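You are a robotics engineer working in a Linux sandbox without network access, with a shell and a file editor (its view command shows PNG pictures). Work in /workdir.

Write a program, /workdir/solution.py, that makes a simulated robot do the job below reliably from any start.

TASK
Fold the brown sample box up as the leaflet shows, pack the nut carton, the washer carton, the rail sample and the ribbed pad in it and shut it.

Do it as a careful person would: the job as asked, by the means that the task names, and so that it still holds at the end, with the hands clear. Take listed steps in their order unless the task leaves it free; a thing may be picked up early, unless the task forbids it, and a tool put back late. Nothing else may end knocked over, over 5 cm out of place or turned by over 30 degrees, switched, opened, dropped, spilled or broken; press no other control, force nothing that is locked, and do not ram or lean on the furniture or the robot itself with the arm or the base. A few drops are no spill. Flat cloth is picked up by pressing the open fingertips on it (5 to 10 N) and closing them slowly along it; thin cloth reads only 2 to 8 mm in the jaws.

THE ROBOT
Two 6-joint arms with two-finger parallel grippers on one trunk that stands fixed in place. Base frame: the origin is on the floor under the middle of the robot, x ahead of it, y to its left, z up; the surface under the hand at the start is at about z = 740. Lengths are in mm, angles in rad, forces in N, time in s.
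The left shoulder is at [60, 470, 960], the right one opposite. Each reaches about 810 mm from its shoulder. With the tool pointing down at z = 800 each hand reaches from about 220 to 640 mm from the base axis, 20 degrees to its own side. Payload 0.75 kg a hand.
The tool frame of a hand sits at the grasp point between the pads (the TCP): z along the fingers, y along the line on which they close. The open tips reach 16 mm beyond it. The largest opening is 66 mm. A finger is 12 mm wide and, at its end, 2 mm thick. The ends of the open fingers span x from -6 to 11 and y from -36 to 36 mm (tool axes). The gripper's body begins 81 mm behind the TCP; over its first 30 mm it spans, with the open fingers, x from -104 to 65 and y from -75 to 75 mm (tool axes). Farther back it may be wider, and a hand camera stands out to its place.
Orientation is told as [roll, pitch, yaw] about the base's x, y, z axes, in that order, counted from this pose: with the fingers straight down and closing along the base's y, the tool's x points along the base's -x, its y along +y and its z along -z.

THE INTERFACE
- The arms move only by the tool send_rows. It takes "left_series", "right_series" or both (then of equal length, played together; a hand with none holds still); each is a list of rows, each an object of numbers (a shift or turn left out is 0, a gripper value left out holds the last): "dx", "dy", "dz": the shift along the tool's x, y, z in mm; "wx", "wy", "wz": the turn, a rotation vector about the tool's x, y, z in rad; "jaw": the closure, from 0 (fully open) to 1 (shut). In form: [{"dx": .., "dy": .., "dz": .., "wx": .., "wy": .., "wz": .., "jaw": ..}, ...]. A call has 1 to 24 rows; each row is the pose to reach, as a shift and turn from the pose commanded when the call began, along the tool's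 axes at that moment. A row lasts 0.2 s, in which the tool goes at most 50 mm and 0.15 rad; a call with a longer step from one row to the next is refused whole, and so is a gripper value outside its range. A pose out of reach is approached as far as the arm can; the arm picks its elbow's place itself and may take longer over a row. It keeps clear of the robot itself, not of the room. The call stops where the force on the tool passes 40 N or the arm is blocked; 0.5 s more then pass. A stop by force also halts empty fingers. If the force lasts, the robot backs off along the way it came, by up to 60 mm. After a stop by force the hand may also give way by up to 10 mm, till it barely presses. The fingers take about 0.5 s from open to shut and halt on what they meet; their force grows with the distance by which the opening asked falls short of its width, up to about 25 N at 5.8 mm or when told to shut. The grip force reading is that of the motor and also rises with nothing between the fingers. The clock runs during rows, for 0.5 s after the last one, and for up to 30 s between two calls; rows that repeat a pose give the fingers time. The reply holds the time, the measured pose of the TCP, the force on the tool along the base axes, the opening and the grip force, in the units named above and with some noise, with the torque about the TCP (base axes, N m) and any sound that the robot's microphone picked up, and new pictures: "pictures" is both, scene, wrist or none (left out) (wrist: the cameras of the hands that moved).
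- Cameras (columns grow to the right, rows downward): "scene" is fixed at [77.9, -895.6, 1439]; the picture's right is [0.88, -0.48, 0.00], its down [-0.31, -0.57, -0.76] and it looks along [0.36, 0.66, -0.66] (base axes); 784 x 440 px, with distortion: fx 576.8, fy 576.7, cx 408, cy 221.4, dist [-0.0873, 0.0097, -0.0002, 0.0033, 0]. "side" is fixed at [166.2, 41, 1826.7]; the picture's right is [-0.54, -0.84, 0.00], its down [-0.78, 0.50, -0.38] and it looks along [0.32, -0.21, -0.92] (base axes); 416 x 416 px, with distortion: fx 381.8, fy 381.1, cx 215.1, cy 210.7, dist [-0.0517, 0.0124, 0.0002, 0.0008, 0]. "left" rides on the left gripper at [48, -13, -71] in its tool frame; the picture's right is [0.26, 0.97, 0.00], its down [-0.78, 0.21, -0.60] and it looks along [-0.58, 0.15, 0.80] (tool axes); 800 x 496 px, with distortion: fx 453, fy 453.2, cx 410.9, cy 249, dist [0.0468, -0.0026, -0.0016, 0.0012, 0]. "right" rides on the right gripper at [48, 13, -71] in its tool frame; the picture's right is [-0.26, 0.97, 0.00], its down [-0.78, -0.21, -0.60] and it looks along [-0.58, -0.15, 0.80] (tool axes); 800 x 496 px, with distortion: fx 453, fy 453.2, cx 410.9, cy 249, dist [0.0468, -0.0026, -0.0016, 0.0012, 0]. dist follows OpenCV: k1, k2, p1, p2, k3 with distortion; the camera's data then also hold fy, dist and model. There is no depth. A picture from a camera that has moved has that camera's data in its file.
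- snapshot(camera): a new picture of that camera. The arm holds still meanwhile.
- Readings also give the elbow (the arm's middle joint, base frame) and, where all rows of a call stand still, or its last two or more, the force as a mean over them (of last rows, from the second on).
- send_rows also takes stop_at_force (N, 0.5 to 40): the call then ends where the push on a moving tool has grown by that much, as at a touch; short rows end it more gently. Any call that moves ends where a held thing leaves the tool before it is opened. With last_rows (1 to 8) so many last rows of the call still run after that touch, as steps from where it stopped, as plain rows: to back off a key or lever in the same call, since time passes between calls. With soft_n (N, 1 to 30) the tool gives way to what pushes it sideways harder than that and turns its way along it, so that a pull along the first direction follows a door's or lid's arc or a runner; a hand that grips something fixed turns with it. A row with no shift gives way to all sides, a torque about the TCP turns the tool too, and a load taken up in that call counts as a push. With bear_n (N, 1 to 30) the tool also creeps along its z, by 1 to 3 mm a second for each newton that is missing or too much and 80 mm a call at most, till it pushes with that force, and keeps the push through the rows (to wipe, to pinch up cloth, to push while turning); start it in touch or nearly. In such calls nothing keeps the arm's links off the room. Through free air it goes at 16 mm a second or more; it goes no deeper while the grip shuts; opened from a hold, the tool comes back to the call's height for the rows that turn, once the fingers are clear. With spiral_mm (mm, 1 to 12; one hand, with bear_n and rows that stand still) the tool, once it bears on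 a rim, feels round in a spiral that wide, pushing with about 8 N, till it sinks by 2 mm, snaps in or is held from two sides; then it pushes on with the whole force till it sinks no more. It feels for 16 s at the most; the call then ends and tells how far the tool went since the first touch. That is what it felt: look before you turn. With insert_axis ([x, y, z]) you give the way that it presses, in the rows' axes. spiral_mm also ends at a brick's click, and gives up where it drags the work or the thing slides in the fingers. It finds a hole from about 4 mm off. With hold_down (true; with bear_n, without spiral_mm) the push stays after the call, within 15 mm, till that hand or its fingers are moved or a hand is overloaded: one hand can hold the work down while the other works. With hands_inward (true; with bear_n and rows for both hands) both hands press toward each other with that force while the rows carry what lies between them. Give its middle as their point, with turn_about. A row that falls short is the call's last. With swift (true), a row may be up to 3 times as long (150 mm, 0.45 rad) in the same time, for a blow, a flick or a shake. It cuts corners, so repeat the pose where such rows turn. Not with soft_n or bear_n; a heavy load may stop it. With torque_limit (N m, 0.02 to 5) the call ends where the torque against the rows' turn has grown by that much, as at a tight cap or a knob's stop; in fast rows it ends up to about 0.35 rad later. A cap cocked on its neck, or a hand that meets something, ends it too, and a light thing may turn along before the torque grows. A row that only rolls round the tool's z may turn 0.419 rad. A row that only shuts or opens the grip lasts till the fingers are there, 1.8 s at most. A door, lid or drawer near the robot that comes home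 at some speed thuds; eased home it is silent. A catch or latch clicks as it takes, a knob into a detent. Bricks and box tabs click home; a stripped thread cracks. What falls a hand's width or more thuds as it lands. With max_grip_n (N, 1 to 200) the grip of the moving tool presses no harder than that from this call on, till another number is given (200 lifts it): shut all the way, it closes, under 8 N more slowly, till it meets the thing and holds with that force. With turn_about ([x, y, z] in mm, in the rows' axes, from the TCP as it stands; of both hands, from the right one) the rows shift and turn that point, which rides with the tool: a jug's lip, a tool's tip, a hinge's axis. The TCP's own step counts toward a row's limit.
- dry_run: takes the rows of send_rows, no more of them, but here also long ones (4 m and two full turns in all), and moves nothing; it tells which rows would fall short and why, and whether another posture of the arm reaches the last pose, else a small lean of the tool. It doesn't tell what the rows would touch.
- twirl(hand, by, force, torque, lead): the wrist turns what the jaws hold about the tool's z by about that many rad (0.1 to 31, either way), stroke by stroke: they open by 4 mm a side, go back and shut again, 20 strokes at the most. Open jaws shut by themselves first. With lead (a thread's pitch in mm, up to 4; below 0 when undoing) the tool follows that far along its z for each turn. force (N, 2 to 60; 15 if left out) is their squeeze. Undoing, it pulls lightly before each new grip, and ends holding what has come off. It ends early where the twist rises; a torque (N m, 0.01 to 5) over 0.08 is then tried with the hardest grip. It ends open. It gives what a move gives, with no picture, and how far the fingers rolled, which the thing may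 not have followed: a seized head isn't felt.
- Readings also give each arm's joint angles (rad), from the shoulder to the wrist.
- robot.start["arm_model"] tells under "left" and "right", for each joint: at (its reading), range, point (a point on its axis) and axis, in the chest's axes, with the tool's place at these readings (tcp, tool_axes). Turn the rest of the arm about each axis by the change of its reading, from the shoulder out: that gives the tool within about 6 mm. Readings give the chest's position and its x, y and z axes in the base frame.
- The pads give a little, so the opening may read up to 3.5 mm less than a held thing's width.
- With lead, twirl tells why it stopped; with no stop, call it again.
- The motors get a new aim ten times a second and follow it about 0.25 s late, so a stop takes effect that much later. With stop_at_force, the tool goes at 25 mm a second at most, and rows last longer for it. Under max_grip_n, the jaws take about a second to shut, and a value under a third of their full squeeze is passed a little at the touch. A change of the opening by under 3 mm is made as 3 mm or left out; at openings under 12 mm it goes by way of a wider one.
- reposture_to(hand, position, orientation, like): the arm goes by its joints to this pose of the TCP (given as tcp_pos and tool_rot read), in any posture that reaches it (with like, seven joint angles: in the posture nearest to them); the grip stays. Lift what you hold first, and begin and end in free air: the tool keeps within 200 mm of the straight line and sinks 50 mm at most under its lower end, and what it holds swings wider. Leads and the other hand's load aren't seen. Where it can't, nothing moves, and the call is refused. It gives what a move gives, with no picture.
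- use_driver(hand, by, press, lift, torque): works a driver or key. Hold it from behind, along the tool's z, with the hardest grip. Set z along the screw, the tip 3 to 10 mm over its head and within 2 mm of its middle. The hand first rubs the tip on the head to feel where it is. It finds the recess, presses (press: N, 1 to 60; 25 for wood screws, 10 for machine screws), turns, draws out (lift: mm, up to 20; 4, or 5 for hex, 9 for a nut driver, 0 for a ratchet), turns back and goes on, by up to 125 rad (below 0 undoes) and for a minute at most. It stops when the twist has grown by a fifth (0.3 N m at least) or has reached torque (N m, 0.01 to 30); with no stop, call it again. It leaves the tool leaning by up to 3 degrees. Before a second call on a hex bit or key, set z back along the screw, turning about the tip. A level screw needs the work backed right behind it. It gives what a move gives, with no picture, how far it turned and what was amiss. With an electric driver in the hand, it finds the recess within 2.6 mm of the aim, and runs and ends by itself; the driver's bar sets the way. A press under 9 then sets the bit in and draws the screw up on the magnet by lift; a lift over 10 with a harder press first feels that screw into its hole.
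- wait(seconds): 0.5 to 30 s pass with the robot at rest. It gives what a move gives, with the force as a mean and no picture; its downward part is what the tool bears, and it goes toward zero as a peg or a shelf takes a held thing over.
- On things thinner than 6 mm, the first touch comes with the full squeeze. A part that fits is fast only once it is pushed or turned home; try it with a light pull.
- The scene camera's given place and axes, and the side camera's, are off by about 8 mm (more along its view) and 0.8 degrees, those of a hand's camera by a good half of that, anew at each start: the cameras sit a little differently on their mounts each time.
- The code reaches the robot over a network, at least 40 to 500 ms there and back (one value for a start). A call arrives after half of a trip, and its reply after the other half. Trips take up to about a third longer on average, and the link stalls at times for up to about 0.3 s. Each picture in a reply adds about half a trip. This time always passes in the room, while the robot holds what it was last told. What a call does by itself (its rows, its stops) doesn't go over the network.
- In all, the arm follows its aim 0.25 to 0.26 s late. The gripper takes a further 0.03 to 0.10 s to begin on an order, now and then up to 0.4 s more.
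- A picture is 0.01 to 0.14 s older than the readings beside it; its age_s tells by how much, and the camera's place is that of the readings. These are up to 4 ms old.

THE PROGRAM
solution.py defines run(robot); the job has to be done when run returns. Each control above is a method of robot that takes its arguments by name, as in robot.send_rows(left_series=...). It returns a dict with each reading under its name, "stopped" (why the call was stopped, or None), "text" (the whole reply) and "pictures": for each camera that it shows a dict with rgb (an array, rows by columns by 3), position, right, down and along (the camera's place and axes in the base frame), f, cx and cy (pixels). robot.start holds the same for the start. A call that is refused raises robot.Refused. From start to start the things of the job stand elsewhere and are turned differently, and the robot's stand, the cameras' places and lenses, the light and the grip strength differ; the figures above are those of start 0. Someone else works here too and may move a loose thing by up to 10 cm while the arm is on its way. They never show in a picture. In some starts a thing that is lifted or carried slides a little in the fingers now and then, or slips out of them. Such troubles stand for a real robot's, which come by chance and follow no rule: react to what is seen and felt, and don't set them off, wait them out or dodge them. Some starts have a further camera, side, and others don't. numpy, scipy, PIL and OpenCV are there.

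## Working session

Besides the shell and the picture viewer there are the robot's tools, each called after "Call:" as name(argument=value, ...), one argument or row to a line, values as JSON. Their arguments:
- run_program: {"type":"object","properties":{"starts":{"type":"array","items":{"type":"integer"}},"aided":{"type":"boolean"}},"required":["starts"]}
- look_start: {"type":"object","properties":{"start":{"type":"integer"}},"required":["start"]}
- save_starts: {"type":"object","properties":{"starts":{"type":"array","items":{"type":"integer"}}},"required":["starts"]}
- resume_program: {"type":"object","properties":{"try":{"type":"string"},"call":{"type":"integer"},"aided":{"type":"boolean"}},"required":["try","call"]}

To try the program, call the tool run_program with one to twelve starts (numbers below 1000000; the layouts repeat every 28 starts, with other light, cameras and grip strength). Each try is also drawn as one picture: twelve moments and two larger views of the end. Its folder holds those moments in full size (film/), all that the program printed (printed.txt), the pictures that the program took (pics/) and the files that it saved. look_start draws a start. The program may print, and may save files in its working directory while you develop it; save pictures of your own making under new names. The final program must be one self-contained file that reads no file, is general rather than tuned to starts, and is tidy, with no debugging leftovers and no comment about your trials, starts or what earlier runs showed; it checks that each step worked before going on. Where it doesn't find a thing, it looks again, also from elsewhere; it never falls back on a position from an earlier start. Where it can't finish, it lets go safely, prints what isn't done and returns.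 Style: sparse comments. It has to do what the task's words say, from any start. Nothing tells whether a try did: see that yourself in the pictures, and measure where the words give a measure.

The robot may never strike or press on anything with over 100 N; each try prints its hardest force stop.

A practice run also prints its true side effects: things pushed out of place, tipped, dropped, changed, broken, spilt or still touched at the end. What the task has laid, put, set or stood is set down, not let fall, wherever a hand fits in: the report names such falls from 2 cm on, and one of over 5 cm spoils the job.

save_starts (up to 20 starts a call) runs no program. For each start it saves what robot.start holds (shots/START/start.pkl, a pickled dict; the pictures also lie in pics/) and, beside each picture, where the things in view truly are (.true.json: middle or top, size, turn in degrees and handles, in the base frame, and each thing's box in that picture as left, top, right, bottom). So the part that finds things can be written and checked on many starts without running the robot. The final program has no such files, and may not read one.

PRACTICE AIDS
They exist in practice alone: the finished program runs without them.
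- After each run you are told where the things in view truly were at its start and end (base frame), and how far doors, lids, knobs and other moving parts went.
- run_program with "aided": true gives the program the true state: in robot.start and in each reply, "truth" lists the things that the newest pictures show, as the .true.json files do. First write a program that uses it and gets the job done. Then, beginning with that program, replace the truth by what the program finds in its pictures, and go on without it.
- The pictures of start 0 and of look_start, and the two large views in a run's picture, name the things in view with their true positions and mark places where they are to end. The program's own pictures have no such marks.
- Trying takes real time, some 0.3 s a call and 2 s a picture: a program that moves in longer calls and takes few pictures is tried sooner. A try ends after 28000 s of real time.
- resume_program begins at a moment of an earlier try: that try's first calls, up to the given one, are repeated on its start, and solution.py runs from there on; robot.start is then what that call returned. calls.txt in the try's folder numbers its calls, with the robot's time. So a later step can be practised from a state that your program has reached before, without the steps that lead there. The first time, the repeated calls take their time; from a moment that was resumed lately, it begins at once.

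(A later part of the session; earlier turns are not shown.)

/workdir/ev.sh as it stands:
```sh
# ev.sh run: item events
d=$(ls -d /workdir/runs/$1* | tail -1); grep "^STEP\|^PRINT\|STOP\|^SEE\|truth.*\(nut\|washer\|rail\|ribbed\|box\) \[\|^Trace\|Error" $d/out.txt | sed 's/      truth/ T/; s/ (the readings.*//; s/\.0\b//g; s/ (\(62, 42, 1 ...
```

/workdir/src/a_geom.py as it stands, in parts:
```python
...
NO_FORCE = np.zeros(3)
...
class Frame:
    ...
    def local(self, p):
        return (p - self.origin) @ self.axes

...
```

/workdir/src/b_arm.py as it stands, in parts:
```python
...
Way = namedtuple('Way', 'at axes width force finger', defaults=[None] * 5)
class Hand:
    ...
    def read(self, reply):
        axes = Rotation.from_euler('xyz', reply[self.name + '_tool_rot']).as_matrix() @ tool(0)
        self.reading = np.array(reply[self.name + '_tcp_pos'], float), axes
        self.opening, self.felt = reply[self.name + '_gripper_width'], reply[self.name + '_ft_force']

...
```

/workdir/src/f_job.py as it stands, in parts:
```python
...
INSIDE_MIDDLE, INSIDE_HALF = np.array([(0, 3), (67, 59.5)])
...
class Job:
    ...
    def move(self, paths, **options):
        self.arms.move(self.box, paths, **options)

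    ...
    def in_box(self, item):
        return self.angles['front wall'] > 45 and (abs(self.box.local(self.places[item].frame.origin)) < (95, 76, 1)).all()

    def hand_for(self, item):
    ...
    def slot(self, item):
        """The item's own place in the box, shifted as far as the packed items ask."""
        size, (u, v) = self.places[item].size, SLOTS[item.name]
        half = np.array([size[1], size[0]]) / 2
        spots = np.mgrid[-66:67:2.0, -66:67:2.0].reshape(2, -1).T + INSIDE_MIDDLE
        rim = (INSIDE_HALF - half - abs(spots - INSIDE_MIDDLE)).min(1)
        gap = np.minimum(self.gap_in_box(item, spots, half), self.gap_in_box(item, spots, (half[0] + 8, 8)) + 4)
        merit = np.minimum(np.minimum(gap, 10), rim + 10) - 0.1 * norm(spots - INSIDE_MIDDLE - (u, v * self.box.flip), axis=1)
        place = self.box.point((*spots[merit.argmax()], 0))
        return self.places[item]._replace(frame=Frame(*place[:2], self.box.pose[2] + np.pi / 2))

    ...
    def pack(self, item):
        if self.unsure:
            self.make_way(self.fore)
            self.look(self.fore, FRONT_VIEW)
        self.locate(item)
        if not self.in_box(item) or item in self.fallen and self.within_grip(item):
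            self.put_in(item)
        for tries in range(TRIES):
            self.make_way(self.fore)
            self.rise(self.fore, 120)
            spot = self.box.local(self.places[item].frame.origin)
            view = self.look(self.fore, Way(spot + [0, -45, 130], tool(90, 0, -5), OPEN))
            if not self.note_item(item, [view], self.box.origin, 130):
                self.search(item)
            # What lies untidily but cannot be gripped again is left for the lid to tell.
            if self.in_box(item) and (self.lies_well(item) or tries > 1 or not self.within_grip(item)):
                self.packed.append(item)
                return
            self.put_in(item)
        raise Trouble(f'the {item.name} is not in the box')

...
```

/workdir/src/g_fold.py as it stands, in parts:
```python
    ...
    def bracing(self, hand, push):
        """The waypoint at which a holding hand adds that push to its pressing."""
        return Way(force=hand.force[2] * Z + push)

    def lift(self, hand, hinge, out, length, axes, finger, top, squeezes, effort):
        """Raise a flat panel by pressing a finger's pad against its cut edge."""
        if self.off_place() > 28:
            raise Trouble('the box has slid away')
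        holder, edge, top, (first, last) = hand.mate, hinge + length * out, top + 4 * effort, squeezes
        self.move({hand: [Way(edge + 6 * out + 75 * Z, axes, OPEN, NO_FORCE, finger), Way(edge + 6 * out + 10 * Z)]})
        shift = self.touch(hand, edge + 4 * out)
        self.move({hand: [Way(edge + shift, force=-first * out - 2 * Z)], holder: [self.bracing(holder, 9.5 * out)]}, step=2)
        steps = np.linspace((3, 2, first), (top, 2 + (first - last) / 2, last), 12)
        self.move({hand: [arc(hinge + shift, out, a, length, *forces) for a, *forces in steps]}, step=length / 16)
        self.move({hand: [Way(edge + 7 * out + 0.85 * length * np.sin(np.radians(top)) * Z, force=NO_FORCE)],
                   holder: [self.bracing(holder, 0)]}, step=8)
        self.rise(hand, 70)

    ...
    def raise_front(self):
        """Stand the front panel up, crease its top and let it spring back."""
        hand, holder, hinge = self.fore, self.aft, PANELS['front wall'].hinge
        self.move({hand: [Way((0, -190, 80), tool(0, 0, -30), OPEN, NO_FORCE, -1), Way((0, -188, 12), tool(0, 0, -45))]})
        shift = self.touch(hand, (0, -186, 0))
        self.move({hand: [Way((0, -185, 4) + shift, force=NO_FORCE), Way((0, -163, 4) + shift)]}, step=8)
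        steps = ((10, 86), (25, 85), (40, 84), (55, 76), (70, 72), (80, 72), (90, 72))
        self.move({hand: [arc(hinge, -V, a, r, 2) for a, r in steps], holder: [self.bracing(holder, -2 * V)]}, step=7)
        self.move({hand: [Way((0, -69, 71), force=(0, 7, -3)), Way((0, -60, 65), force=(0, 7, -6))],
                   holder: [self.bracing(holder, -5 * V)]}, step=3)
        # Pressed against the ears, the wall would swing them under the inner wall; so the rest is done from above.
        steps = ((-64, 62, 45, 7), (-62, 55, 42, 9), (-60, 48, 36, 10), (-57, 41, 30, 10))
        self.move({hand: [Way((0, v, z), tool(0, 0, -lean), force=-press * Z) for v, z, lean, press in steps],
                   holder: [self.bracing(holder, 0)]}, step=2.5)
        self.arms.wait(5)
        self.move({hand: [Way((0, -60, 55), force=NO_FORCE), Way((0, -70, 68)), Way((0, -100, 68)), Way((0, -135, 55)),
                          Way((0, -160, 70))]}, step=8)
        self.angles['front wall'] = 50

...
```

```bash
cd /workdir && sh ev.sh 074_start235 | head -70
```

```text
 T box [428, -189, 741] -17/0, nut [355, 132, 749] -8/0, washer [482, 213, 749] -132/0, rail [307, -397, 750] 
STEP 0 find the box 0
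STEP 1 slide the flat box within reach 20
SEE 24 nut [355.8 134.5] 172 2.95 [355, 132, 749] -8
SEE 26 nut [354.8 135.4] 172 2.91 [355, 132, 749] -8
 T nut [356, 132, 750] -8/0
 T nut [355, 133, 788] -8/0
 T nut [506, 320, 783] -8/1
 T nut [506, 320, 771] -8/1
 T nut [508, 320, 756] -8/1
 T nut [510, 319, 750] -8/0
 T nut [510, 319, 749] -8/0
SEE 38 nut [510.4 321.2] -8 2.96 [510, 319, 749] -8
SEE 40 nut [510.9 321.3] 172 2.95 [510, 319, 749] -8
SEE 44 washer [483.2 213.7] 48 2.89 [482, 213, 749] -132
SEE 46 washer [482.9 214. ] 48 2.90 [482, 213, 749] -132
   STOP stopped in row 4 (left hand): the held thing left the tool; the commanded pose is now the measured o
 T washer [480, 210, 749] -137/0
PRINT slide the flat box within reach: stopped in row 4 (left hand): the held thing left the tool; the command
SEE 57 washer [481.1 211.9] 43 2.77 [480, 210, 749] -137
SEE 60 washer [481.  211.9] 42 2.86 [480, 210, 749] -137
SEE 62 washer [481.1 211.9] 42 2.88 [480, 210, 749] -137
 T washer [482, 208, 750] -138/0
 T washer [480, 209, 790] -137/0
 T washer [419, 347, 783] -138/1
 T washer [420, 347, 774] -138/0
 T washer [420, 347, 758] -138/0
 T washer [420, 347, 749] -138/0
SEE 74 washer [420.1 347.6] 42 2.90 [420, 347, 749] -138
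SEE 76 washer [420.  347.8] 42 2.90 [420, 347, 749] -138
SEE 80 rail [ 308.3 -395.1] 53 2.70 [307, -397, 750] -124
SEE 82 rail [ 307.2 -394.9] 55 2.75 [307, -397, 750] -124
 T rail [305, -395, 750] -126/0
 T rail [305, -397, 787] -126/0
   STOP stopped in row 9 (right hand): the held thing left the tool; the commanded pose is now the measured 
 T rail [353, -452, 750] -156/180
PRINT slide the flat box within reach: stopped in row 9 (right hand): the held thing left the tool; the comman
SEE 95 ribbed [ 756.2 -336.6] 27 2.72 [760, -336, 749] -153
SEE 97 ribbed [ 753.4 -338.9] 26 2.71 [760, -336, 749] -153
 T ribbed [761, -333, 749] -154/0
 T ribbed [761, -333, 788] -154/0
 T ribbed [612, -360, 786] 174/0
 T ribbed [611, -361, 776] 174/0
 T ribbed [611, -360, 760] 174/0
 T ribbed [612, -360, 749] 174/0
SEE 109 ribbed [ 611.9 -357.3] -5 2.88 [612, -360, 749] 174
SEE 111 ribbed [ 611.5 -357.6] -6 2.88 [612, -360, 749] 174
 T box [428, -189, 742] -17/0
 T box [410, -55, 742] -11/0
 T box [410, -55, 741] -11/0
 T box [400, -42, 742] -8/0
STEP 2 fold the sides up 150
 T box [401, -43, 741] -8/0
 T box [401, -42, 741] -8/0, right side=65
 T box [400, -42, 741] -8/0, right side=144, right front ear=-22, right back ear=-22
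 T box [399, -41, 741] -8/0
 T box [400, -40, 741] -7/0
 T box [398, -40, 741] -8/0
 T box [404, -39, 741] -6/0, left side=8
 T box [404, -40, 741] -6/0
 T box [407, -39, 741] -6/0
 T box [407, -39, 741] -5/0, left side=83
 T box [408, -38, 741] -5/0, left side=147, left front ear=-31, left back ear=-31
STEP 3 turn the ears in 205
 T box [408, -39, 741] -5/0
 T box [408, -39, 741] -6/0, right side=92
 T box [408, -40, 741] -6/0
 T box [410, -38, 741] -6/0
 T box [411, -38, 741] -6/0, left back ear=90
 T box [410, -37, 741] -5/0, right side=92
```

```bash
cd /workdir && cat src/a_geom.py src/b_arm.py
```

```text
"""Fold the sample box from its flat blank, pack the four samples and shut the lid.

Box frame: origin in the middle of the floor, u across the box, v toward the lid, z up
from the table. Lengths are in mm, forces in N; leans and hinge angles are in degrees.
"""
import re
from collections import namedtuple
from contextlib import suppress
from functools import partial
from itertools import product

import cv2
import numpy as np
from numpy.linalg import norm
from scipy.optimize import least_squares
from scipy.spatial import ConvexHull
from scipy.spatial.transform import Rotation

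TABLE_Z = 740.0
U, V, Z = np.eye(3)
NO_FORCE = np.zeros(3)


class Trouble(Exception):
    """A step could not be carried out."""


# ---------------------------------------------------------------- geometry

def turn(vector):
    return Rotation.from_rotvec(vector).as_matrix()


def turn_vector(matrix):
    return Rotation.from_matrix(matrix).as_rotvec()


def unit(vectors):
    return vectors / (norm(vectors, axis=-1, keepdims=True) + 1e-9)


def wrap(angle, period=2 * np.pi):
    return (angle + period / 2) % period - period / 2


def heading(degrees, first, second):
    return np.cos(np.radians(degrees)) * first + np.sin(np.radians(degrees)) * second


def climb(score, start, steps):
    """Coordinate search for the maximum of score."""
    x, best = np.array(start, float), score(start)
    for scale in (1, 0.5, 0.25, 0.1, 0.05):
        moves = np.vstack([np.diag(steps), -np.diag(steps)]) * scale
        for _ in range(12):
            scores = [score(x + move) for move in moves]
            if max(scores) <= best:
                break
            x, best = x + moves[np.argmax(scores)], max(scores)
    return x


def tool(yaw, lean_u=0, lean_v=0):
    """Tool axes with the fingers down and the wrist leaning toward +u and +v."""
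    yaw, lean_u, lean_v = np.radians([yaw, lean_u, lean_v])
    return turn(lean_u * V) @ turn(-lean_v * U) @ turn(yaw * Z) @ np.diag([-1.0, 1, -1])


class Frame:
    """A frame on the table; flip = -1 mirrors it, so that the hands can trade roles."""

    def __init__(self, x=0.0, y=0.0, yaw=0.0, flip=1):
        self.pose, self.flip = np.array([x, y, yaw]), flip
        self.origin = np.array([x, y, TABLE_Z])
        self.axes = turn(yaw * Z) * [1, flip, 1]

    def point(self, p):
        return self.origin + np.asarray(p, float) @ self.axes.T

    def local(self, p):
        return (p - self.origin) @ self.axes

    def tool(self, axes):
        return self.axes @ axes * [1, self.flip, 1]

    def moved(self, change):
        return Frame(*(self.pose + change), self.flip)

    def gap(self, other):
        change = other.pose - self.pose
        return np.array([*change[:2], wrap(change[2])])


TABLE = Frame()


# ---------------------------------------------------------------- arms

UPPER_ARM = np.array([59.6, 0, 300])
FOREARM = 300.0
WRIST_TO_TCP = 200.0
TIP = np.array([2.6, 0, 16.0])
REACH = 586.0
OPEN = 66.0
JOINT_LOW = np.array([-3.0, -1.8, 0.32, -3.0, -1.8, -3.03])
JOINT_HIGH = np.array([3.0, 1.21, 3.08, 3.0, 2.18, 3.03])
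JOINT_STIFFNESS = np.array([60, 330, 380, 22, 70, 8.0])
ROW_KEYS = ('dx', 'dy', 'dz', 'wx', 'wy', 'wz', 'jaw')

# A waypoint: place of the tip, tool axes, opening, force to apply, and the finger whose tip
# is meant (+1, -1, or 0 for the middle). What is left out stays as it was.
Way = namedtuple('Way', 'at axes width force finger', defaults=[None] * 5)


class Hand:
    """One arm: its kinematics, its calibration and what it was last told."""

    def __init__(self, name, start):
        self.name, self.side = name, 1 if name == 'right' else -1
        self.shoulder = np.array([60, -470 * self.side, 960.0])
        self.offsets, self.mount_error = np.zeros(6), np.zeros(6)
        self.slack = np.zeros(6)
        self.mate, self.green = None, None
        self.read(start)
        self.finger = 0
        self.rest()
        picture, (tcp, axes) = start['pictures'][name], self.reading
        self.mount = (np.asarray(picture['position']) - tcp) @ axes, axes.T @ camera_axes(picture)

    def read(self, reply):
        axes = Rotation.from_euler('xyz', reply[self.name + '_tool_rot']).as_matrix() @ tool(0)
        self.reading = np.array(reply[self.name + '_tcp_pos'], float), axes
        self.opening, self.felt = reply[self.name + '_gripper_width'], reply[self.name + '_ft_force']

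    def rest(self):
        """Take the measured pose as the commanded one, as the robot does after a stop."""
        self.sent, self.aim, self.force = self.reading, self.tip(), NO_FORCE
        self.width = np.clip(self.opening, 0, OPEN)

    def astray(self):
        return norm(self.tip()[0] - self.aim[0])

    def infer_command(self):
        """A blocked arm may drop its command without telling; where it rests in free air shows the new one."""
        q = self.inverse(*self.reading)
        self.sent, self.aim = self.forward(q - self.lag(self.links(q)[0][3])), self.tip()

    def links(self, q):
        """A point on each joint's axis, these axes, and the tool's axes."""
        s = self.side
        base = turn(s * q[0] * Z)
        elbow = self.shoulder + base @ turn(q[1] * V) @ UPPER_ARM
        forearm = base @ turn((q[1] + q[2]) * V)
        wrist = elbow + FOREARM * forearm[:, 2]
        rolled = forearm @ turn(s * q[3] * Z)
        axes = rolled @ turn(q[4] * V) @ turn(s * q[5] * Z)
        pivots = [self.shoulder, self.shoulder, elbow, wrist, wrist, wrist]
        spins = [s * Z, base[:, 1], base[:, 1], s * forearm[:, 2], rolled[:, 1], s * axes[:, 2]]
        return np.array(pivots), np.array(spins), axes

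    def forward(self, q):
        pivots, _, axes = self.links(q)
        return pivots[3] + WRIST_TO_TCP * axes[:, 2], axes

    def inverse(self, tcp, axes):
        arm = tcp - WRIST_TO_TCP * axes[:, 2] - self.shoulder
        upper, crook = norm(UPPER_ARM), np.arctan2(UPPER_ARM[0], UPPER_ARM[2])
        bend = np.arccos(np.clip((arm @ arm - upper ** 2 - FOREARM ** 2) / (2 * upper * FOREARM), -1, 1))
        pitch = (np.arctan2(norm(arm[:2]), arm[2]) - crook
                 - np.arctan2(FOREARM * np.sin(bend), upper + FOREARM * np.cos(bend)))
        swing, s = np.arctan2(arm[1], arm[0]), self.side
        m = (turn(swing * Z) @ turn((pitch + bend + crook) * V)).T @ axes
        return np.array([s * swing, pitch, bend + crook, s * np.arctan2(m[1, 2], m[0, 2]),
                         np.arccos(np.clip(m[2, 2], -1, 1)), s * np.arctan2(m[2, 1], -m[2, 0])])

    def joints(self, tip, axes):
        return self.inverse(tip - axes @ TIP, axes)

    def arm(self, tip, axes):
        return tip - axes @ (TIP + WRIST_TO_TCP * Z) - self.shoulder

    def lean_in(self, tip, axes):
        """Lean the tool toward the shoulder as far as it takes to reach the point."""
        for _ in range(60):
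            arm = self.arm(tip, axes)
            if norm(arm) <= REACH:
                return axes
            axes = turn(0.01 * unit(np.cross(axes[:, 2], arm))) @ axes
        raise Trouble(f'the {self.name} hand cannot reach {tip.round()}')

    def tip(self):
        tcp, axes = self.forward(self.inverse(*self.reading) + self.offsets)
        return tcp + axes @ TIP, axes

    def camera(self, q, offsets, mount_error):
        tcp, axes = self.forward(q + offsets)
        return tcp + axes @ (self.mount[0] + mount_error[:3]), axes @ turn(mount_error[3:]) @ self.mount[1]

    def lag(self, wrist):
        """How far the joints rest from their command; the shoulder's share grows with the reach."""
        load = norm((wrist - self.shoulder)[:2]) / 500
        friction = np.array([0.0015, 0.016 * load, 0.006, 0.002, 0.003, 0.003])
        return [0, 0.025 * load - 0.017, -0.001, 0, 0.002, 0] - friction * self.slack

    def plan(self, frame, ways, step, twist):
        """Rows through the waypoints, with friction, sag and the wanted force fed forward."""
        rows = []
        for way in ways:
            (p0, r0), w0, f0 = self.aim, self.width, self.force
            finger = self.finger if way.finger is None else way.finger * frame.flip
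            r1 = r0 if way.axes is None else frame.tool(way.axes)
            w1 = w0 if way.width is None else way.width
            f1 = f0 if way.force is None else frame.axes @ way.force
            p1 = p0
            if way.at is not None:
                p1 = frame.point(way.at) - r1[:, 1] * finger * w1 / 2 + tip_rise(r1, finger) * Z
            r1 = self.lean_in(p1, r1)
            q0, q1, swing = self.joints(p0, r0), self.joints(p1, r1), turn_vector(r0.T @ r1)
            far = norm(swing) > 0.8 or norm(p1 - p0) > 150
            count = int(np.ceil(max(norm(p1 - p0) / step, norm(swing) / twist, norm(f1 - f0) / 3,
                                    abs(w1 - w0) / 25, far * abs(q1 - q0).max() / twist, 1)))
            last = q0
            for t in np.arange(1, count + 1) / count:
                p, w = p0 + t * (p1 - p0), w0 + t * (w1 - w0)
                r = self.lean_in(p, self.forward(q0 + t * (q1 - q0))[1] if far else r0 @ turn(t * swing))
                q = self.joints(p, r)
                self.slack, last = np.clip(self.slack + (q - last) / 0.002, -1, 1), q
                pivots, spins, _ = self.links(q)
                torque = np.cross(spins, p + r[:, 1] * finger * w / 2 - pivots) @ (f0 + t * (f1 - f0)) / 1000
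                q = q - self.offsets
                if (q < JOINT_LOW).any() or (q > JOINT_HIGH).any():
                    raise Trouble(f'the {self.name} arm would pass a joint limit')
                q = np.clip(q - self.lag(pivots[3]) + torque / JOINT_STIFFNESS, JOINT_LOW, JOINT_HIGH)
                rows.append((*self.forward(q), 1 - w / OPEN))
            self.aim, self.width, self.force, self.finger = (p1, r1), w1, f1, finger
        return rows


def tip_rise(axes, finger):
    """How far the lowest corner of a leaning fingertip lies under its middle."""
    across = max(axes[2, 2] - 2 * finger * axes[2, 1], 0) if finger else 2 * abs(axes[2, 1])
    return 4.3 * abs(axes[2, 0]) + across


def camera_axes(picture):
    return np.array([picture['right'], picture['down'], picture['along']], float).T


def between(a, b, t):
    return a[0] + t * (b[0] - a[0]), a[1] @ turn(t * turn_vector(a[1].T @ b[1])), b[2]


class Arms:
    """Plays waypoints on both arms and takes pictures with their cameras."""

    def __init__(self, robot):
        self.robot = robot
        self.left, self.right = self.hands = Hand('left', robot.start), Hand('right', robot.start)
        self.left.mate, self.right.mate = self.right, self.left
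        self.clicks = 0

    def move(self, frame, paths, step=30, twist=0.12, hold=0, carrying=False, **options):
        paths = {hand: paths.get(hand, [Way()]) for hand in self.hands if hand in paths or hand.force.any()}
        saved = {hand: dict(vars(hand)) for hand in paths}
        try:
            rows = {hand: hand.plan(frame, ways, step, twist) for hand, ways in paths.items()}
        except Trouble:
            for hand, state in saved.items():
                vars(hand).update(state)
            raise
        count = max(map(len, rows.values())) + hold
        rows = [{hand: own[min(k, len(own) - 1)] for hand, own in rows.items()} for k in range(count)]
        while rows:
            rows = self.subdivide(rows)
            stop = self.send(rows[:24], options)
            if not stop:
                rows = rows[24:]
            elif 'held thing' in stop and not carrying:
                for hand in self.hands:
                    hand.sent = hand.reading
                row = re.search(r'row (\d+)', stop)
                rows = rows[min(int(row[1]) if row else 24, len(rows), 24) - 1:]
            else:
                for hand in self.hands:
                    hand.rest()
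                raise Trouble(stop)

    @staticmethod
    def subdivide(rows):
        result, last = [], {hand: hand.sent for hand in rows[0]}
        for row in rows:
            parts = 1 + int(max(max(norm(row[h][0] - last[h][0]) / 48,
                                    norm(turn_vector(last[h][1].T @ row[h][1])) / 0.145) for h in row))
            result += [{h: between(last[h], row[h], (k + 1) / parts) for h in row} for k in range(parts)]
            last = row
        return result

    def send(self, rows, options):
        series = {}
        for hand in rows[0]:
            tcp, axes = hand.sent
            series[hand.name + '_series'] = [
                dict(zip(ROW_KEYS, map(float, [*(p - tcp) @ axes, *turn_vector(axes.T @ r), jaw])))
                for p, r, jaw in (row[hand] for row in rows)]
        reply = self.robot.send_rows(**series, **options)
        for hand in rows[0]:
            hand.sent = rows[-1][hand][:2]
        self.hear(reply)
        return reply['stopped']

    def wait(self, seconds):
        self.hear(self.robot.wait(seconds=seconds))

    def hear(self, reply):
        self.clicks += reply['text'].count('click')
        for hand in self.hands:
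            hand.read(reply)

    def view(self, hand):
        if hand.astray() > 16:
            raise Trouble(f'the {hand.name} hand is not where it was sent')
        return View(hand, self.robot.snapshot(camera=hand.name)['pictures'][hand.name])
```

```bash
cd /workdir && cat src/c_see.py src/d_box.py
```

```text
# ---------------------------------------------------------------- seeing

MAP_CELL = 4.0
MAP_X, MAP_Y = np.meshgrid(np.arange(100, 900, MAP_CELL), np.arange(-700, 700, MAP_CELL), indexing='ij')


def sample(image, pixels):
    pixels = pixels.astype(np.float32)
    return cv2.remap(image.astype(np.float32), pixels[..., 0], pixels[..., 1], cv2.INTER_LINEAR)


def cells(points):
    """Map indices of points on the table."""
    index = np.rint((points[..., :2] - [MAP_X[0, 0], MAP_Y[0, 0]]) / MAP_CELL).astype(int)
    return index[..., 0].clip(0, MAP_X.shape[0] - 1), index[..., 1].clip(0, MAP_X.shape[1] - 1)


def fill_hull(mask, pixels):
    cv2.fillConvexPoly(mask, cv2.convexHull(np.rint(pixels * 8).astype(np.int32)), 1, shift=3)


class View:
    """A hand camera's picture, with its colours told relative to the table's green."""

    def __init__(self, hand, picture):
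        self.hand, self.opening, self.lens = hand, hand.opening, picture
        axes = Rotation.from_matrix(camera_axes(picture) @ hand.mount[1].T).as_matrix()
        self.q = hand.inverse(np.asarray(picture['position']) - axes @ hand.mount[0], axes)
        self.rgb = cv2.GaussianBlur(np.asarray(picture['rgb'], np.float32), (0, 0), 0.9)
        self.size = self.rgb.shape[:2]
        red, green, blue = np.log(self.rgb + 4).transpose(2, 0, 1)
        tone = np.stack([red - green, blue - green, green], -1)
        clear = FINGERS.silhouette(self, self.fingers(hand.mount_error)) == 0
        greenish = tone[clear & (tone[..., 0] < -0.13) & (tone[..., 1] < -0.08) & (green > 3.6)]
        if len(greenish) > 8000 or hand.green is None:
            hand.green = np.median(greenish, 0) if len(greenish) else np.array([-0.23, -0.24, 4.7])
        self.red, self.blue, self.light = (tone - hand.green).transpose(2, 0, 1)
        self.clear = clear
        lit = clear & (self.light > -1.0)
        metal = (self.red + self.blue > 0.23) & (self.light > 0.15)
        self.table = lit & (self.red < 0.14) & (abs(self.blue) < 0.17) & ~metal
        self.sheen = clear & (abs(self.red + self.blue - 0.2) < 0.12) & (self.red < 0.16) & (abs(self.light - 0.27) < 0.18)
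        self.card = lit & (abs(self.red - 0.42) < 0.22) & (abs(self.blue + 0.12) < 0.24)

    def fingers(self, mount_error):
        place, axes = self.hand.mount[0] + mount_error[:3], turn(mount_error[3:]) @ self.hand.mount[1]
        return np.array([axes.T] * 2), (np.outer([0.5, -0.5], self.opening * V) - place) @ axes

    def camera(self):
        return self.hand.camera(self.q, self.hand.offsets, self.hand.mount_error)

    def project(self, points):
        """Pixels of points given in the camera's axes."""
        k1, k2, p1, p2, _ = self.lens['dist']
        x, y = (np.clip(points[..., k] / np.maximum(points[..., 2], 1), -6, 6) for k in (0, 1))
        r2 = np.minimum(x * x + y * y, 1.5)
        gain = 1 + k1 * r2 + k2 * r2 * r2
        x, y = x * gain + 2 * p1 * x * y + p2 * (r2 + 2 * x * x), y * gain + p1 * (r2 + 2 * y * y) + 2 * p2 * x * y
        return np.stack([self.lens['cx'] + self.lens['f'] * x, self.lens['cy'] + self.lens['fy'] * y], -1)

    def on_table(self, pixel, height):
        """Where the ray through a pixel comes down to that height; None if it is too far for how low the camera is."""
        place, axes = self.camera()
        ray = axes @ [(pixel[0] - self.lens['cx']) / self.lens['f'], (pixel[1] - self.lens['cy']) / self.lens['fy'], 1]
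        drop = place[2] - TABLE_Z - height
        return place - ray * drop / ray[2] if unit(ray)[2] < -np.clip(drop / 250, 0.2, 0.45) else None

    def top_down(self, image, height=0.0):
        place, axes = self.camera()
        points = (np.stack([MAP_X, MAP_Y, np.full_like(MAP_X, TABLE_Z + height)], -1) - place) @ axes
        return sample(image, self.project(points))


class Shape:
    """Convex parts, given by their corners and sampled along their edges."""

    def __init__(self, parts):
        rows = []
        for part, corners in enumerate(parts):
            hull = ConvexHull(corners)
            for (face, k), other in np.ndenumerate(hull.neighbors):
                first, second = hull.equations[[face, other], :3]
                if face < other and first @ second < 0.9999:
                    a, b = hull.points[np.delete(hull.simplices[face], k)]
                    rows += [[part, 0 < t < 1, *(a + t * (b - a)), *unit(b - a), *first, *second]
                             for t in np.linspace(0, 1, int(norm(b - a) / 4) + 2)]
        rows = np.array(rows)
        self.part, self.inner = rows[:, 0].astype(int), rows[:, 1] > 0
        self.vectors = rows[:, 2:].reshape(-1, 4, 3)

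    def placed(self, poses, chosen=slice(None)):
        """Points, edge directions and the two face normals, for poses (axes, origins) of the parts."""
        axes, origins = poses[0][self.part[chosen]], poses[1][self.part[chosen]]
        points, along, first, second = np.einsum('nij,nkj->kni', axes, self.vectors[chosen])
        return points + origins, along, first, second

    def silhouette(self, view, poses, chosen=True):
        points = self.placed(poses)[0]
        pixels, mask = view.project(points), np.zeros(view.size, np.uint8)
        for part in np.unique(self.part[(points[:, 2] > 10) & chosen]):
            fill_hull(mask, pixels[(self.part == part) & (points[:, 2] > 10)])
        return mask


def prism(outline, height):
    return [(u, v, z) for u, v in outline for z in (0, height)]


FINGER = np.array([(-1.63, -0.09, 15.85), (6.82, 0.08, 16.24), (8.4, 2.24, 15), (-1.6, 2.2, 15),
                   (-25.1, 6.2, -51), (21.3, 28.8, -48.2), (21, 7, -48), (-25, 28, -51)])
FINGERS = Shape([FINGER, FINGER * [1, -1, 1]])


def in_camera(camera, frame, poses):
    place, axes = camera
    return axes.T @ frame.axes @ poses[0], (frame.point(poses[1]) - place) @ axes


def match_edges(view, shape, poses, inside, outside, span, usable):
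    """For the samples on the shape's silhouette, the nearest step from inside to outside."""
    points, along, first, second = shape.placed(poses)
    pixels = view.project(points)
    normals = unit(view.project(points + along) - pixels)[:, ::-1] * [1, -1]
    normals *= np.sign(((view.project(points + first + second) - pixels) * normals).sum(1))[:, None]
    rim = ((points * first).sum(1) * (points * second).sum(1) < 0) & (points[:, 2] > 30) & shape.inner & usable
    rim &= (pixels > 0).all(1) & (pixels < view.size[::-1]).all(1)
    rim &= sample(shape.silhouette(view, poses), pixels[:, None] + normals[:, None] * [[3], [7]]).max(1) < 0.1
    chosen = np.flatnonzero(rim)
    if not len(chosen):
        return chosen, pixels[chosen], normals[chosen], 0
    offsets = np.arange(-span - 3, span + 3.1, 0.5)
    lines = pixels[chosen, None] + normals[chosen, None] * offsets[:, None]
    rgb, within, without = (sample(image, lines) for image in (view.rgb, inside, outside))
    strength = norm(rgb[:, 8:-4] - rgb[:, 4:-8], axis=2) * (within[:, :-12] > 0.5) * (without[:, 12:] > 0.5)
    strength /= 1 + (offsets[6:-6] / span) ** 2
    best, found = strength.argmax(1), strength.max(1) > 5
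    seen = ((within + without)[:, [0, -1]] > 0.5).all(1)
    return chosen[found], lines[found, best[found] + 6], normals[chosen[found]], int((seen | found).sum())


Fit = namedtuple('Fit', 'x covariance inliers share')


def fit_edges(view, shape, place, sigma, inside, outside, spans, usable=True):
    """Adjust the parameters of place(x), a priori zero +- sigma, till the shape's edges match the picture."""
    sigma = np.array(sigma, float)
    x = np.zeros(len(sigma))
    for span in spans:
        chosen, pixels, normals, seen = match_edges(view, shape, place(x), inside, outside, span, usable)
        scale = max(span / 4, 1.0)

        def misfit(y):
            return ((view.project(shape.placed(place(y), chosen)[0]) - pixels) * normals).sum(1)

        slopes = np.array([(misfit(x + d) - misfit(x - d)) / (2 * d.sum()) for d in np.diag(sigma / 100)])
        for _ in range(5):
            errors = misfit(x)
            weighted = slopes * 0.2 / (scale ** 2 + errors ** 2)
            covariance = np.linalg.inv(weighted @ slopes.T + np.diag(sigma ** -2))
            x = x - covariance @ (weighted @ errors + x / sigma ** 2)
    inliers = int((abs(misfit(x)) < 2).sum())
    return Fit(x, covariance, inliers, inliers / max(seen, 1))


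# ---------------------------------------------------------------- the box

def rectangle(u0, u1, v0, v1):
    return [(u0, v0), (u1, v0), (u1, v1), (u0, v1)]


def mirrored(outline, s):
    return [(s * u, v) for u, v in outline]


CARD = 3.0
HINGE_Z = 1.4
WALL = 48.0
LID = 143.1
FLAP = 39.3

# Each panel: the one it hangs on, a point of its hinge, the way it points when flat, its outline.
# The floor and the back wall share a hinge on the table, and either may be the one that is raised.
Panel = namedtuple('Panel', 'parent hinge out outline')
PANELS = {
    'floor': Panel(None, 76.6 * V, -V, rectangle(-96.3, 96.3, -76.6, 76.6)),
    'front wall': Panel('floor', -76.6 * V, -V, rectangle(-97.8, 97.8, -124.6, -76.6)),
    'wall top': Panel('front wall', -124.6 * V, -V, rectangle(-93.5, 93.5, -131.5, -124.6)),
    'inner wall': Panel('wall top', -131.5 * V, -V, [(-93.4, -131.5), (93.4, -131.5), (91.5, -176.1), (-91.5, -176.1)]),
    'back wall': Panel(None, 76.6 * V, V, rectangle(-96, 96, 76.6, 124.5)),
    'lid': Panel('back wall', 124.5 * V, V, rectangle(-92, 92, 124.5, 267.6)),
    'flap': Panel('lid', 267.6 * V, V, [(-86.9, 267.6), (86.9, 267.6), (75.2, 306.9), (-75.2, 306.9)]),
}
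for _s in (1, -1):
    PANELS['tab', _s] = Panel('inner wall', -176.1 * V, -V, rectangle(37.3 * _s, 69.5 * _s, -179.1, -176.1))
    PANELS['side', _s] = Panel('floor', 96.3 * _s * U, _s * U, rectangle(96.3 * _s, 144.9 * _s, -73.3, 73.3))
    PANELS['front ear', _s] = Panel(('side', _s), -73.3 * V, -V, mirrored(
        [(99.5, -73.3), (143, -73.3), (143, -111.8), (133, -131.8), (99.5, -131.8)], _s))
    PANELS['back ear', _s] = Panel(('side', _s), 73.3 * V, V, mirrored(
        [(99.4, 73.3), (142.4, 73.3), (142.4, 108.7), (132.4, 128.6), (99.4, 128.6)], _s))
    PANELS['wing', _s] = Panel('lid', 92 * _s * U, _s * U, mirrored(
        [(92, 130.5), (104.6, 135), (117.4, 148.2), (131.6, 174.1), (131.6, 245.2), (92, 260.6)], _s))
BOX = Shape([prism(panel.outline, CARD) for panel in PANELS.values()])


def panel_poses(angles):
    poses = {}
    for name, panel in PANELS.items():
        axes, origin = poses.get(panel.parent, (np.eye(3), np.zeros(3)))
        if angles.get(name):
            hinge, fold = panel.hinge + HINGE_Z * Z, turn(np.radians(angles[name]) * np.cross(panel.out, Z))
            axes, origin = axes @ fold, origin + axes @ (hinge - fold @ hinge)
        poses[name] = axes, origin
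    return tuple(np.array(column) for column in zip(*poses.values()))


FLAT = panel_poses({})


def footprint(frame, outlines):
    mask = np.zeros(MAP_X.shape, np.uint8)
    for outline in outlines:
        points = frame.point(np.pad(outline, ((0, 0), (0, 1))))
        fill_hull(mask, (points[:, 1::-1] - [MAP_Y[0, 0], MAP_X[0, 0]]) / MAP_CELL)
    return mask


def blank_print(frame):
    return footprint(frame, [panel.outline for panel in PANELS.values()])


def find_blank(views):
    """Coarse pose of the flat blank, from anywhere on the table."""
    votes = [view.top_down(view.card.astype(float) - view.table) for view in views]
    evidence = sum(votes) / (sum(map(abs, votes)) + 0.5)
    middle, half, best = np.array(MAP_X.shape) // 2, 90, (0, None)
    for yaw in np.radians(np.arange(0, 360, 3)):
        inside = blank_print(Frame(MAP_X[tuple(middle)], MAP_Y[tuple(middle)], yaw))
        pattern = 2.0 * inside - cv2.dilate(inside, np.ones((17, 17)))
        pattern = pattern[middle[0] - half:middle[0] + half + 1, middle[1] - half:middle[1] + half + 1]
        score = cv2.filter2D(evidence, -1, pattern, borderType=cv2.BORDER_CONSTANT) / abs(pattern).sum()
        cell = np.unravel_index(score.argmax(), score.shape)
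        if score[cell] > best[0]:
            best = score[cell], (MAP_X[cell], MAP_Y[cell], yaw)
    if best[0] < 0.25:
        raise Trouble('the flat box is not to be seen')
    x, y, yaw = best[1]
    return Frame(x, y, wrap(yaw, np.pi), 1 if np.cos(yaw) > 0 else -1)


def carried_by(names):
    """Which samples of the box's edges lie on these panels or on those that hang on them."""
    carried = set(names)
    for name, panel in PANELS.items():
        if panel.parent in carried:
            carried.add(name)
    return np.array([name in carried for name in PANELS])[BOX.part]


def refit_box(view, frame, angles, spans, ignored=()):
    """The pose of the box and the angles of its bent hinges, from values close by; None if it isn't there."""
    (place, axes), bent = view.camera(), [name for name in angles if angles[name]]

    def state(x):
        return frame.moved(x[:3]), {**angles, **{name: angles[name] + d for name, d in zip(bent, x[9:])}}

    def placed(x):
        moved, changed = state(x)
        return in_camera((place + x[3:6], turn(x[6:9]) @ axes), moved, panel_poses(changed))

    sigma = [10, 10, 0.04] + [0.6] * 3 + [0.002] * 3 + [3] * len(bent)
    fit = fit_edges(view, BOX, placed, sigma, view.card, view.table, spans, ~carried_by(ignored))
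    return state(fit.x) if fit.inliers >= 25 and fit.share >= 0.6 else None


def agreement(view, frame, angles, ignored=()):
    """How well the box's silhouette covers the card and spares the table."""
    inside = BOX.silhouette(view, in_camera(view.camera(), frame, panel_poses(angles)), ~carried_by(ignored)) > 0
    return np.count_nonzero(inside & view.card) - np.count_nonzero(inside & view.table)


def hidden_by_box(view, frame, angles, point):
    """The pixels in which panels of the box stand between the camera and things near that point."""
    place, axes = view.camera()
    turns, origins = poses = in_camera((place, axes), frame, panel_poses(angles))
    camera_side, point_side = (((p - origins) * turns[:, :, 2]).sum(1) for p in (0, (point - place) @ axes))
    return cv2.dilate(BOX.silhouette(view, poses, (camera_side * point_side < 0)[BOX.part]), np.ones((9, 9))) > 0


def read_wall(view, frame, angles, wall, rest):
    """Little of a raised wall's own outline shows, so its angle is sought with that of the panel it carries."""
    pairs = product(np.arange(0, 91, 2.0), np.arange(0, 93, 9.2))
    return max(pairs, key=lambda pair: agreement(view, frame, {**angles, wall: pair[0], rest: pair[1]}))[0]


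def read_hinge(view, frame, angles, name, ignored):
    """A hinge's angle, by the silhouette and by the contrast along the panel's edges."""
    if name == 'back wall' or name == 'front wall' and angles[name] > 20 and ignored:
        return read_wall(view, frame, angles, name, ignored[0])
    contrast = np.hypot(*np.gradient(view.light)) * cv2.erode(view.clear.astype(np.uint8), np.ones((9, 9)))
    own = BOX.part == list(PANELS).index(name)

    def score(angle):
        guess = {**angles, name: angle}
        points = BOX.placed(in_camera(view.camera(), frame, panel_poses(guess)), own)[0]
        edges = np.minimum(sample(contrast, view.project(points)[None]), 0.06).mean()
        return agreement(view, frame, guess, ignored) + 30000 * edges

    lowest = -50 if angles.get(PANELS[name].parent, 0) > 45 and name != 'wall top' else 0
    return max(np.arange(lowest, 93 if name == 'front wall' else 112, 2.0), key=score)


def locate_box(view, frame, angles, unsure):
    """The pose of the box and its hinge angles; those named unsure may be anything."""
    spans = 24, 12, 6, 4
    for _ in range(2):
        start, guess = unsure and refit_box(view, frame, angles, spans, unsure) or (frame, angles)
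        for k, name in enumerate(unsure):
            guess = {**guess, name: read_hinge(view, start, guess, name, unsure[k + 1:])}
        state = refit_box(view, start, guess, spans)
        if state:
            return state
        pose = climb(lambda p: agreement(view, Frame(*p, frame.flip), guess), frame.pose, [30, 30, 0.15])
        frame = Frame(*pose, frame.flip)
    return None


class Calibration:
    """Joint offsets and camera mounts of both arms, from pictures of the flat blank."""

    SIGMA = np.array([0.04] * 6 + [3.5] * 3 + [0.007] * 3)
    NOISE = np.diag(np.array([0.5] * 3 + [0.002] * 3) ** 2)

    def __init__(self, hands):
        self.hands, self.frames, self.sightings, self.mounts = hands, [], [], []

    def add_fingers(self, view):
        dark = (view.light < -0.8) | (view.light < -0.3) & (view.blue > 0.1)
        ground = (view.light > -0.8) & (abs(view.blue + 0.05) < 0.2)
        fit = fit_edges(view, FINGERS, view.fingers, self.SIGMA[6:], dark, ground, (35, 20, 10, 5, 3))
        if fit.inliers >= 22 and fit.share >= 0.85:
            self.mounts.append((view.hand, fit.x, np.linalg.inv(np.linalg.cholesky(fit.covariance + 4 * self.NOISE))))

    def add_blank(self, view, spans):
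        """Find the camera relative to the blank, which lies at about the newest of self.frames."""
        frame, (place, axes) = self.frames[-1], view.camera()

        def camera(x):
            return place + x[:3], turn(x[3:]) @ axes

        fit = fit_edges(view, BOX, lambda x: in_camera(camera(x), frame, FLAT),
                        [20] * 3 + [0.06] * 3, view.card, view.table, spans)
        if fit.inliers < 50 or fit.share < 0.7:
            return False
        whiten = np.linalg.inv(np.linalg.cholesky(fit.covariance + self.NOISE))
        self.sightings.append((view.hand, view.q, len(self.frames) - 1, frame, camera(fit.x), whiten))
        return True

    def solve(self):
        def split(x):
            errors = dict(zip(self.hands, x[:24].reshape(2, 12)))
            return errors, [frame.moved(d) for frame, d in zip(self.frames, x[24:].reshape(-1, 3))]

        def residuals(x):
            errors, frames = split(x)
            terms = [whiten @ (errors[hand][6:] - seen) for hand, seen, whiten in self.mounts]
            for hand, q, k, then, (seen_place, seen_axes), whiten in self.sightings:
                place, axes = hand.camera(q, errors[hand][:6], errors[hand][6:])
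                swing = then.axes @ frames[k].axes.T @ axes @ seen_axes.T
                terms.append(whiten @ np.r_[then.point(frames[k].local(place)) - seen_place, turn_vector(swing)])
            return np.concatenate([x / sigma] + [term / (1 + term @ term / 40) ** 0.35 for term in terms])

        sigma = np.r_[self.SIGMA, self.SIGMA, [100, 100, 0.5] * len(self.frames)]
        start = np.concatenate([np.r_[hand.offsets, hand.mount_error] for hand in self.hands])
        x = least_squares(residuals, np.pad(start, (0, len(sigma) - 24)), x_scale=sigma, max_nfev=15).x
        errors, self.frames = split(x)
        for hand in self.hands:
            hand.offsets, hand.mount_error = errors[hand][:6], errors[hand][6:]
            hand.aim = hand.tip()
        return self.frames[-1]
```

```bash
cd /workdir && cat src/e_items.py; awk 'length > 120 {print FILENAME": "FNR": "length}' src/[a-y]_*.py; python3 -m pyflakes --version
```

```text
# ---------------------------------------------------------------- the samples

def purple(view):
    return (view.blue > 0.42) & (view.red > 0.15) & (view.light > -1.2)


def yellow(view):
    overexposed = (view.rgb[..., 1] > 222) & (view.blue < 0.05) & (abs(view.red - 0.22) < 0.09)
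    return (view.blue + 0.8 * abs(view.red - 0.35) < -0.3) & (view.light > -0.8) | overexposed


def pale(view):
    return (abs(view.red - 0.2) < 0.2) & (abs(view.blue - 0.24) < 0.17) & (view.light > -0.15) & ~view.table


def black(view):
    return (view.light < -0.9) | (view.light < -0.3) & (view.red > 0.1) & (abs(view.blue - 0.3) < 0.17)


Item = namedtuple('Item', 'name size colour label')
ITEMS = (Item('nut carton', (62, 42, 19), purple, True), Item('washer carton', (62, 42, 19), yellow, True),
         Item('rail sample', (80, 20, 20), pale, False), Item('ribbed pad', (45, 45, 18), black, False))
Sighting = namedtuple('Sighting', 'frame size score')


def outline(size, margin=0):
    return rectangle(-size[0] / 2 - margin, size[0] / 2 + margin, -size[1] / 2 - margin, size[1] / 2 + margin)


def fit_block(view, coloured, visible, size, centre):
    """Lay a block of that size over the pixels that have its colours, and then on its edges."""
    place, axes = view.camera()
    corners, rim = np.array(prism(outline(size), size[2])), np.array(prism(outline(size, 5), size[2]))
    distance = max((centre - place) @ axes[:, 2], 60)
    radius = int(norm(size) * view.lens['f'] / distance) + 10
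    corner = view.project((centre - place) @ axes).astype(int) - radius
    bare = (view.table | view.sheen | view.card) & visible & ~coloured
    own, clear, ground, cartons = (cv2.warpAffine(image.astype(np.float32), np.c_[np.eye(2), -corner], (2 * radius,) * 2)
                                   for image in (coloured & visible, visible, bare, purple(view) | yellow(view)))
    gap = int(4 * view.lens['f'] / distance) * 2 + 1
    own = cv2.morphologyEx(own, cv2.MORPH_CLOSE, cv2.getStructuringElement(cv2.MORPH_ELLIPSE, (gap, gap)))
    ground *= 1 - own
    evidence = own - np.maximum(ground, cartons * (1 - own))

    def drawn(pose, points):
        mask = np.zeros(own.shape, np.float32)
        fill_hull(mask, view.project((Frame(*pose).point(points) - place) @ axes) - corner)
        return mask

    def score(pose):
        return np.vdot(0.3 * drawn(pose, corners[1::2]) + drawn(pose, corners), evidence)

    def placed(change):
        return in_camera((place, axes), Frame(*pose + change), (np.eye(3)[None], np.zeros((1, 3))))

    pose = climb(score, max(([*centre[:2], yaw] for yaw in np.arange(12) * np.pi / 12), key=score), [10, 10, 0.25])
    spans = [max(mm * view.lens['f'] / distance, 3) for mm in (9, 5, 2.5, 1.2)]
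    pose = pose + fit_edges(view, Shape([corners]), placed, [8, 8, 0.15], visible & ~bare, bare, spans).x
    top, ring = drawn(pose, corners[1::2]), drawn(pose, rim) - drawn(pose, corners)
    shown = np.vdot(top + ring, clear) / max((top + ring).sum(), 1)
    filled = np.vdot(top, own) / max(np.vdot(top, clear), 1)
    apart = np.vdot(ring, ground) / max(np.vdot(ring, clear), 1)
    return Sighting(Frame(*pose), size, filled + apart + shown if min(shown + 0.05, filled, apart) > 0.6 else 0)


def blobs(view, mask):
    """Where the patches of a mask lie on the table, and their areas there."""
    mask = cv2.morphologyEx(mask.astype(np.uint8), cv2.MORPH_OPEN, np.ones((2, 2)))
    _, _, stats, pixels = cv2.connectedComponentsWithStats(cv2.morphologyEx(mask, cv2.MORPH_CLOSE, np.ones((7, 7))))
    for area, pixel in zip(stats[1:, cv2.CC_STAT_AREA], pixels[1:]):
        centre = view.on_table(pixel, 14)
        if centre is not None and 170 < centre[0] < 840 and abs(centre[1]) < 660:
            yield centre, area * (norm(centre - view.camera()[0]) / view.lens['f']) ** 2


def sight_item(view, item, size, hidden, near=None, radius=0):
    """The best match for the item in a picture, within the radius of a place if one is given."""
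    colour, sightings = item.colour(view), []
    # Dull metal and the sheen on the table look alike, so both readings are tried.
    for usable in (view.clear & ~view.sheen, view.clear)[:1 + (item.colour is pale)]:
        own = (colour | pale(view) & item.label) & usable
        for centre, area in blobs(view, colour & usable):
            if 0.12 < area / np.prod(item.size[:2]) < 4 and (near is None or norm((centre - near)[:2]) < radius):
                sightings.append(fit_block(view, own, view.clear & ~hidden(centre), size, centre))
    return max((sighting for sighting in sightings if sighting.score), key=lambda s: s.score, default=None)


Grasp = namedtuple('Grasp', 'tip axes strain')
GRIP_DEPTH = 12.0
GRIP_WIDTH = 10.0
# In the tool's axes from the tip: where to hover for two looks, and balls of 35 mm round the gripper's body.
HOVER, CLOSE_BY = np.array([(30, 0, -110), (26, 0, -52)])
BODY = np.array([(45, 0, -100), (-5, 50, -105), (-5, -50, -105), (-85, 0, -128), (0, 0, -170), (0, 0, -230)])
PLATFORM = (-500, -900, -500), (180, 900, 93)
RAISED_LID = (-100, 70, 0), (100, 238, 160)


def clearance(tip, axes, frame, block):
    """How far the body of a hand that comes down to the tip stays from a block."""
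    points = frame.local(tip + np.vstack([BODY, BODY + HOVER]) @ axes.T)
    return norm(points - points.clip(*block), axis=1).min() - 35


def lid_in_way(box, tip, axes):
    return max(12 - clearance(tip, axes, box, RAISED_LID), 0)


def walls_in_way(box, width, tip, axes):
    """How badly the opened fingers would meet the walls, with their tips or at the rim's height."""
    corners = [(a * x, b * (width / 2 + y), z) for x, y, z in ((11, 14, 0), (13, 20, -40)) for a in (-1, 1) for b in (-1, 1)]
    return 10 * max((abs(box.local(tip + corners @ axes.T)[:, :2]) - (93, 68)).max(), 0)


def choose_grasp(hand, sighting, lean, room, in_way):
    """Across the thing's width with the given lean if possible, else the least strained way to reach it."""
    length, width, _ = sighting.size
    tip, grasps = sighting.frame.point(grip_point(sighting)), []
    for quarter in range(0, 4, 1 if length == width else 2):
        for skew in (0, 12, -12, 24, -24):
            for leaning in (lean, 0, 20, 30, 38):
                wanted = sighting.frame.axes @ turn(np.radians(90 * quarter + skew) * Z) @ tool(0, -leaning)
                if norm(hand.arm(tip, wanted)) > REACH + 40:
                    continue
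                axes = hand.lean_in(tip, wanted)
                q, extra = hand.joints(tip, axes), np.degrees(norm(turn_vector(axes.T @ wanted)))
                if q[4] < 0.3 or abs(q[5]) > 2.75 or abs(q[3]) > 2.0 or abs(axes[2, 0]) > 0.66:
                    continue
                space = room[cells(tip + np.outer([-40, -32, 32, 40], axes[:, 1]))].min()
                strain = abs(skew) + 2 * extra + 0.5 * abs(leaning - lean)
                strain += 2 * max(5 - clearance(tip, axes, TABLE, PLATFORM), 0)
                strain += in_way(tip, axes) if in_way else 0
                grasps.append((strain + 2 * max(8 - space, 0) + abs(q[5]) + abs(q[3]), Grasp(tip, axes, strain)))
    if not grasps:
        raise Trouble(f'the {hand.name} hand cannot reach it')
    return min(grasps, key=lambda pair: pair[0])[1]


def grip_point(sighting):
    return (min(sighting.size) - GRIP_DEPTH) * Z


def distance_to(mask):
    """For each cell of the map, how far it is from the mask."""
    return cv2.distanceTransform((mask == 0).astype(np.uint8), cv2.DIST_L2, 5).clip(max=250) * MAP_CELL


def edge_points(size):
    return np.array([(a * size[0] / 2, b * size[1] / 2, 0) for a in (-1, -0.5, 0, 0.5, 1) for b in (-1, 0, 1)])


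src/c_see.py: 42: 123
src/e_items.py: 38: 121
src/e_items.py: 110: 125
src/f_job.py: 161: 123
src/f_job.py: 372: 126
src/g_fold.py: 24: 125
src/g_fold.py: 106: 121
src/g_fold.py: 141: 124
src/g_fold.py: 189: 125
src/g_fold.py: 241: 123
src/g_fold.py: 273: 121
python3.13: No module named pyflakes
```

```bash
cd /workdir && python3 - <<'EOF'
import re
def sub(path, old, new):
    s = open(path).read()
    assert s.count(old) == 1, (path, old, s.count(old))
    open(path, 'w').write(s.replace(old, new))

sub('src/c_see.py', """        self.sheen = clear & (abs(self.red + self.blue - 0.2) < 0.12) & (self.red < 0.16) & (abs(self.light - 0.27) < 0.18)
""", """        washed_out = (abs(self.red + self.blue - 0.2) < 0.12) & (self.red < 0.16)
        self.sheen = clear & washed_out & (abs(self.light - 0.27) < 0.18)
""")
sub('src/e_items.py', """    own, clear, ground, cartons = (cv2.warpAffine(image.astype(np.float32), np.c_[np.eye(2), -corner], (2 * radius,) * 2)
""", """    crop = np.c_[np.eye(2), -corner], (2 * radius, 2 * radius)
    own, clear, ground, cartons = (cv2.warpAffine(image.astype(np.float32), *crop)
""")
sub('src/e_items.py', """    corners = [(a * x, b * (width / 2 + y), z) for x, y, z in ((11, 14, 0), (13, 20, -40)) for a in (-1, 1) for b in (-1, 1)]
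""", """    corners = [(a * x, b * (width / 2 + y), z)
               for x, y, z in ((11, 14, 0), (13, 20, -40)) for a in (-1, 1) for b in (-1, 1)]
""")
sub('src/f_job.py', """        return self.angles['front wall'] > 45 and (abs(self.box.local(self.places[item].frame.origin)) < (95, 76, 1)).all()
""", """        spot = self.box.local(self.places[item].frame.origin)
        return self.angles['front wall'] > 45 and (abs(spot[:2]) < (95, 76)).all()
""")
sub('src/f_job.py', """        merit = np.minimum(np.minimum(gap, 10), rim + 10) - 0.1 * norm(spots - INSIDE_MIDDLE - (u, v * self.box.flip), axis=1)
""", """        shift = norm(spots - INSIDE_MIDDLE - (u, v * self.box.flip), axis=1)
        merit = np.minimum(np.minimum(gap, 10), rim + 10) - 0.1 * shift
""")
g = 'src/g_fold.py'
sub(g, """        self.move({hand: [Way(edge + shift, force=-first * out - 2 * Z)], holder: [self.bracing(holder, 9.5 * out)]}, step=2)
""", """        self.move({hand: [Way(edge + shift, force=-first * out - 2 * Z)],
                   holder: [self.bracing(holder, 9.5 * out)]}, step=2)
""")
sub(g, """        self.move({hand: [Way((0, -60, 55), force=NO_FORCE), Way((0, -70, 68)), Way((0, -100, 68)), Way((0, -135, 55)),
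                          Way((0, -160, 70))]}, step=8)
""", """        self.move({hand: [Way((0, -60, 55), force=NO_FORCE), Way((0, -70, 68)), Way((0, -100, 68)),
                          Way((0, -135, 55)), Way((0, -160, 70))]}, step=8)
""") if False else None
EOF
awk 'length > 120 {print FILENAME": "FNR": "length; print}' src/[a-y]_*.py
```

```text
src/g_fold.py: 107: 121
        self.move({hand: [Way((0, -190, 80), tool(0, 0, -30), OPEN, NO_FORCE, -1), Way((0, -188, 12), tool(0, 0, -45))]})
src/g_fold.py: 142: 124
            self.move({hand: [Way((0, -73, 13), width=10, force=2 * Z, finger=0), Way((0, -73, 16), width=0, force=3 * Z)]},
src/g_fold.py: 190: 125
        self.move({hand: [lid_way(75, 10, 125, 0), lid_way(60, 0, 125, 0), Way((0, 245, 190)), Way((0, 330, 225))]}, step=12)
src/g_fold.py: 242: 123
        self.move({aft: [on_flap(37, 22, 30), on_flap(37, 70, 30), AFT_STAND_BACK._replace(axes=tool(0, 0, 20))]}, step=15)
src/g_fold.py: 274: 121
        self.move({aft: [Way((0, 330, 225), tool(90, 0, 55), 50, NO_FORCE, 0), Way(start + 70 * V + 40 * Z), Way(start)],
```

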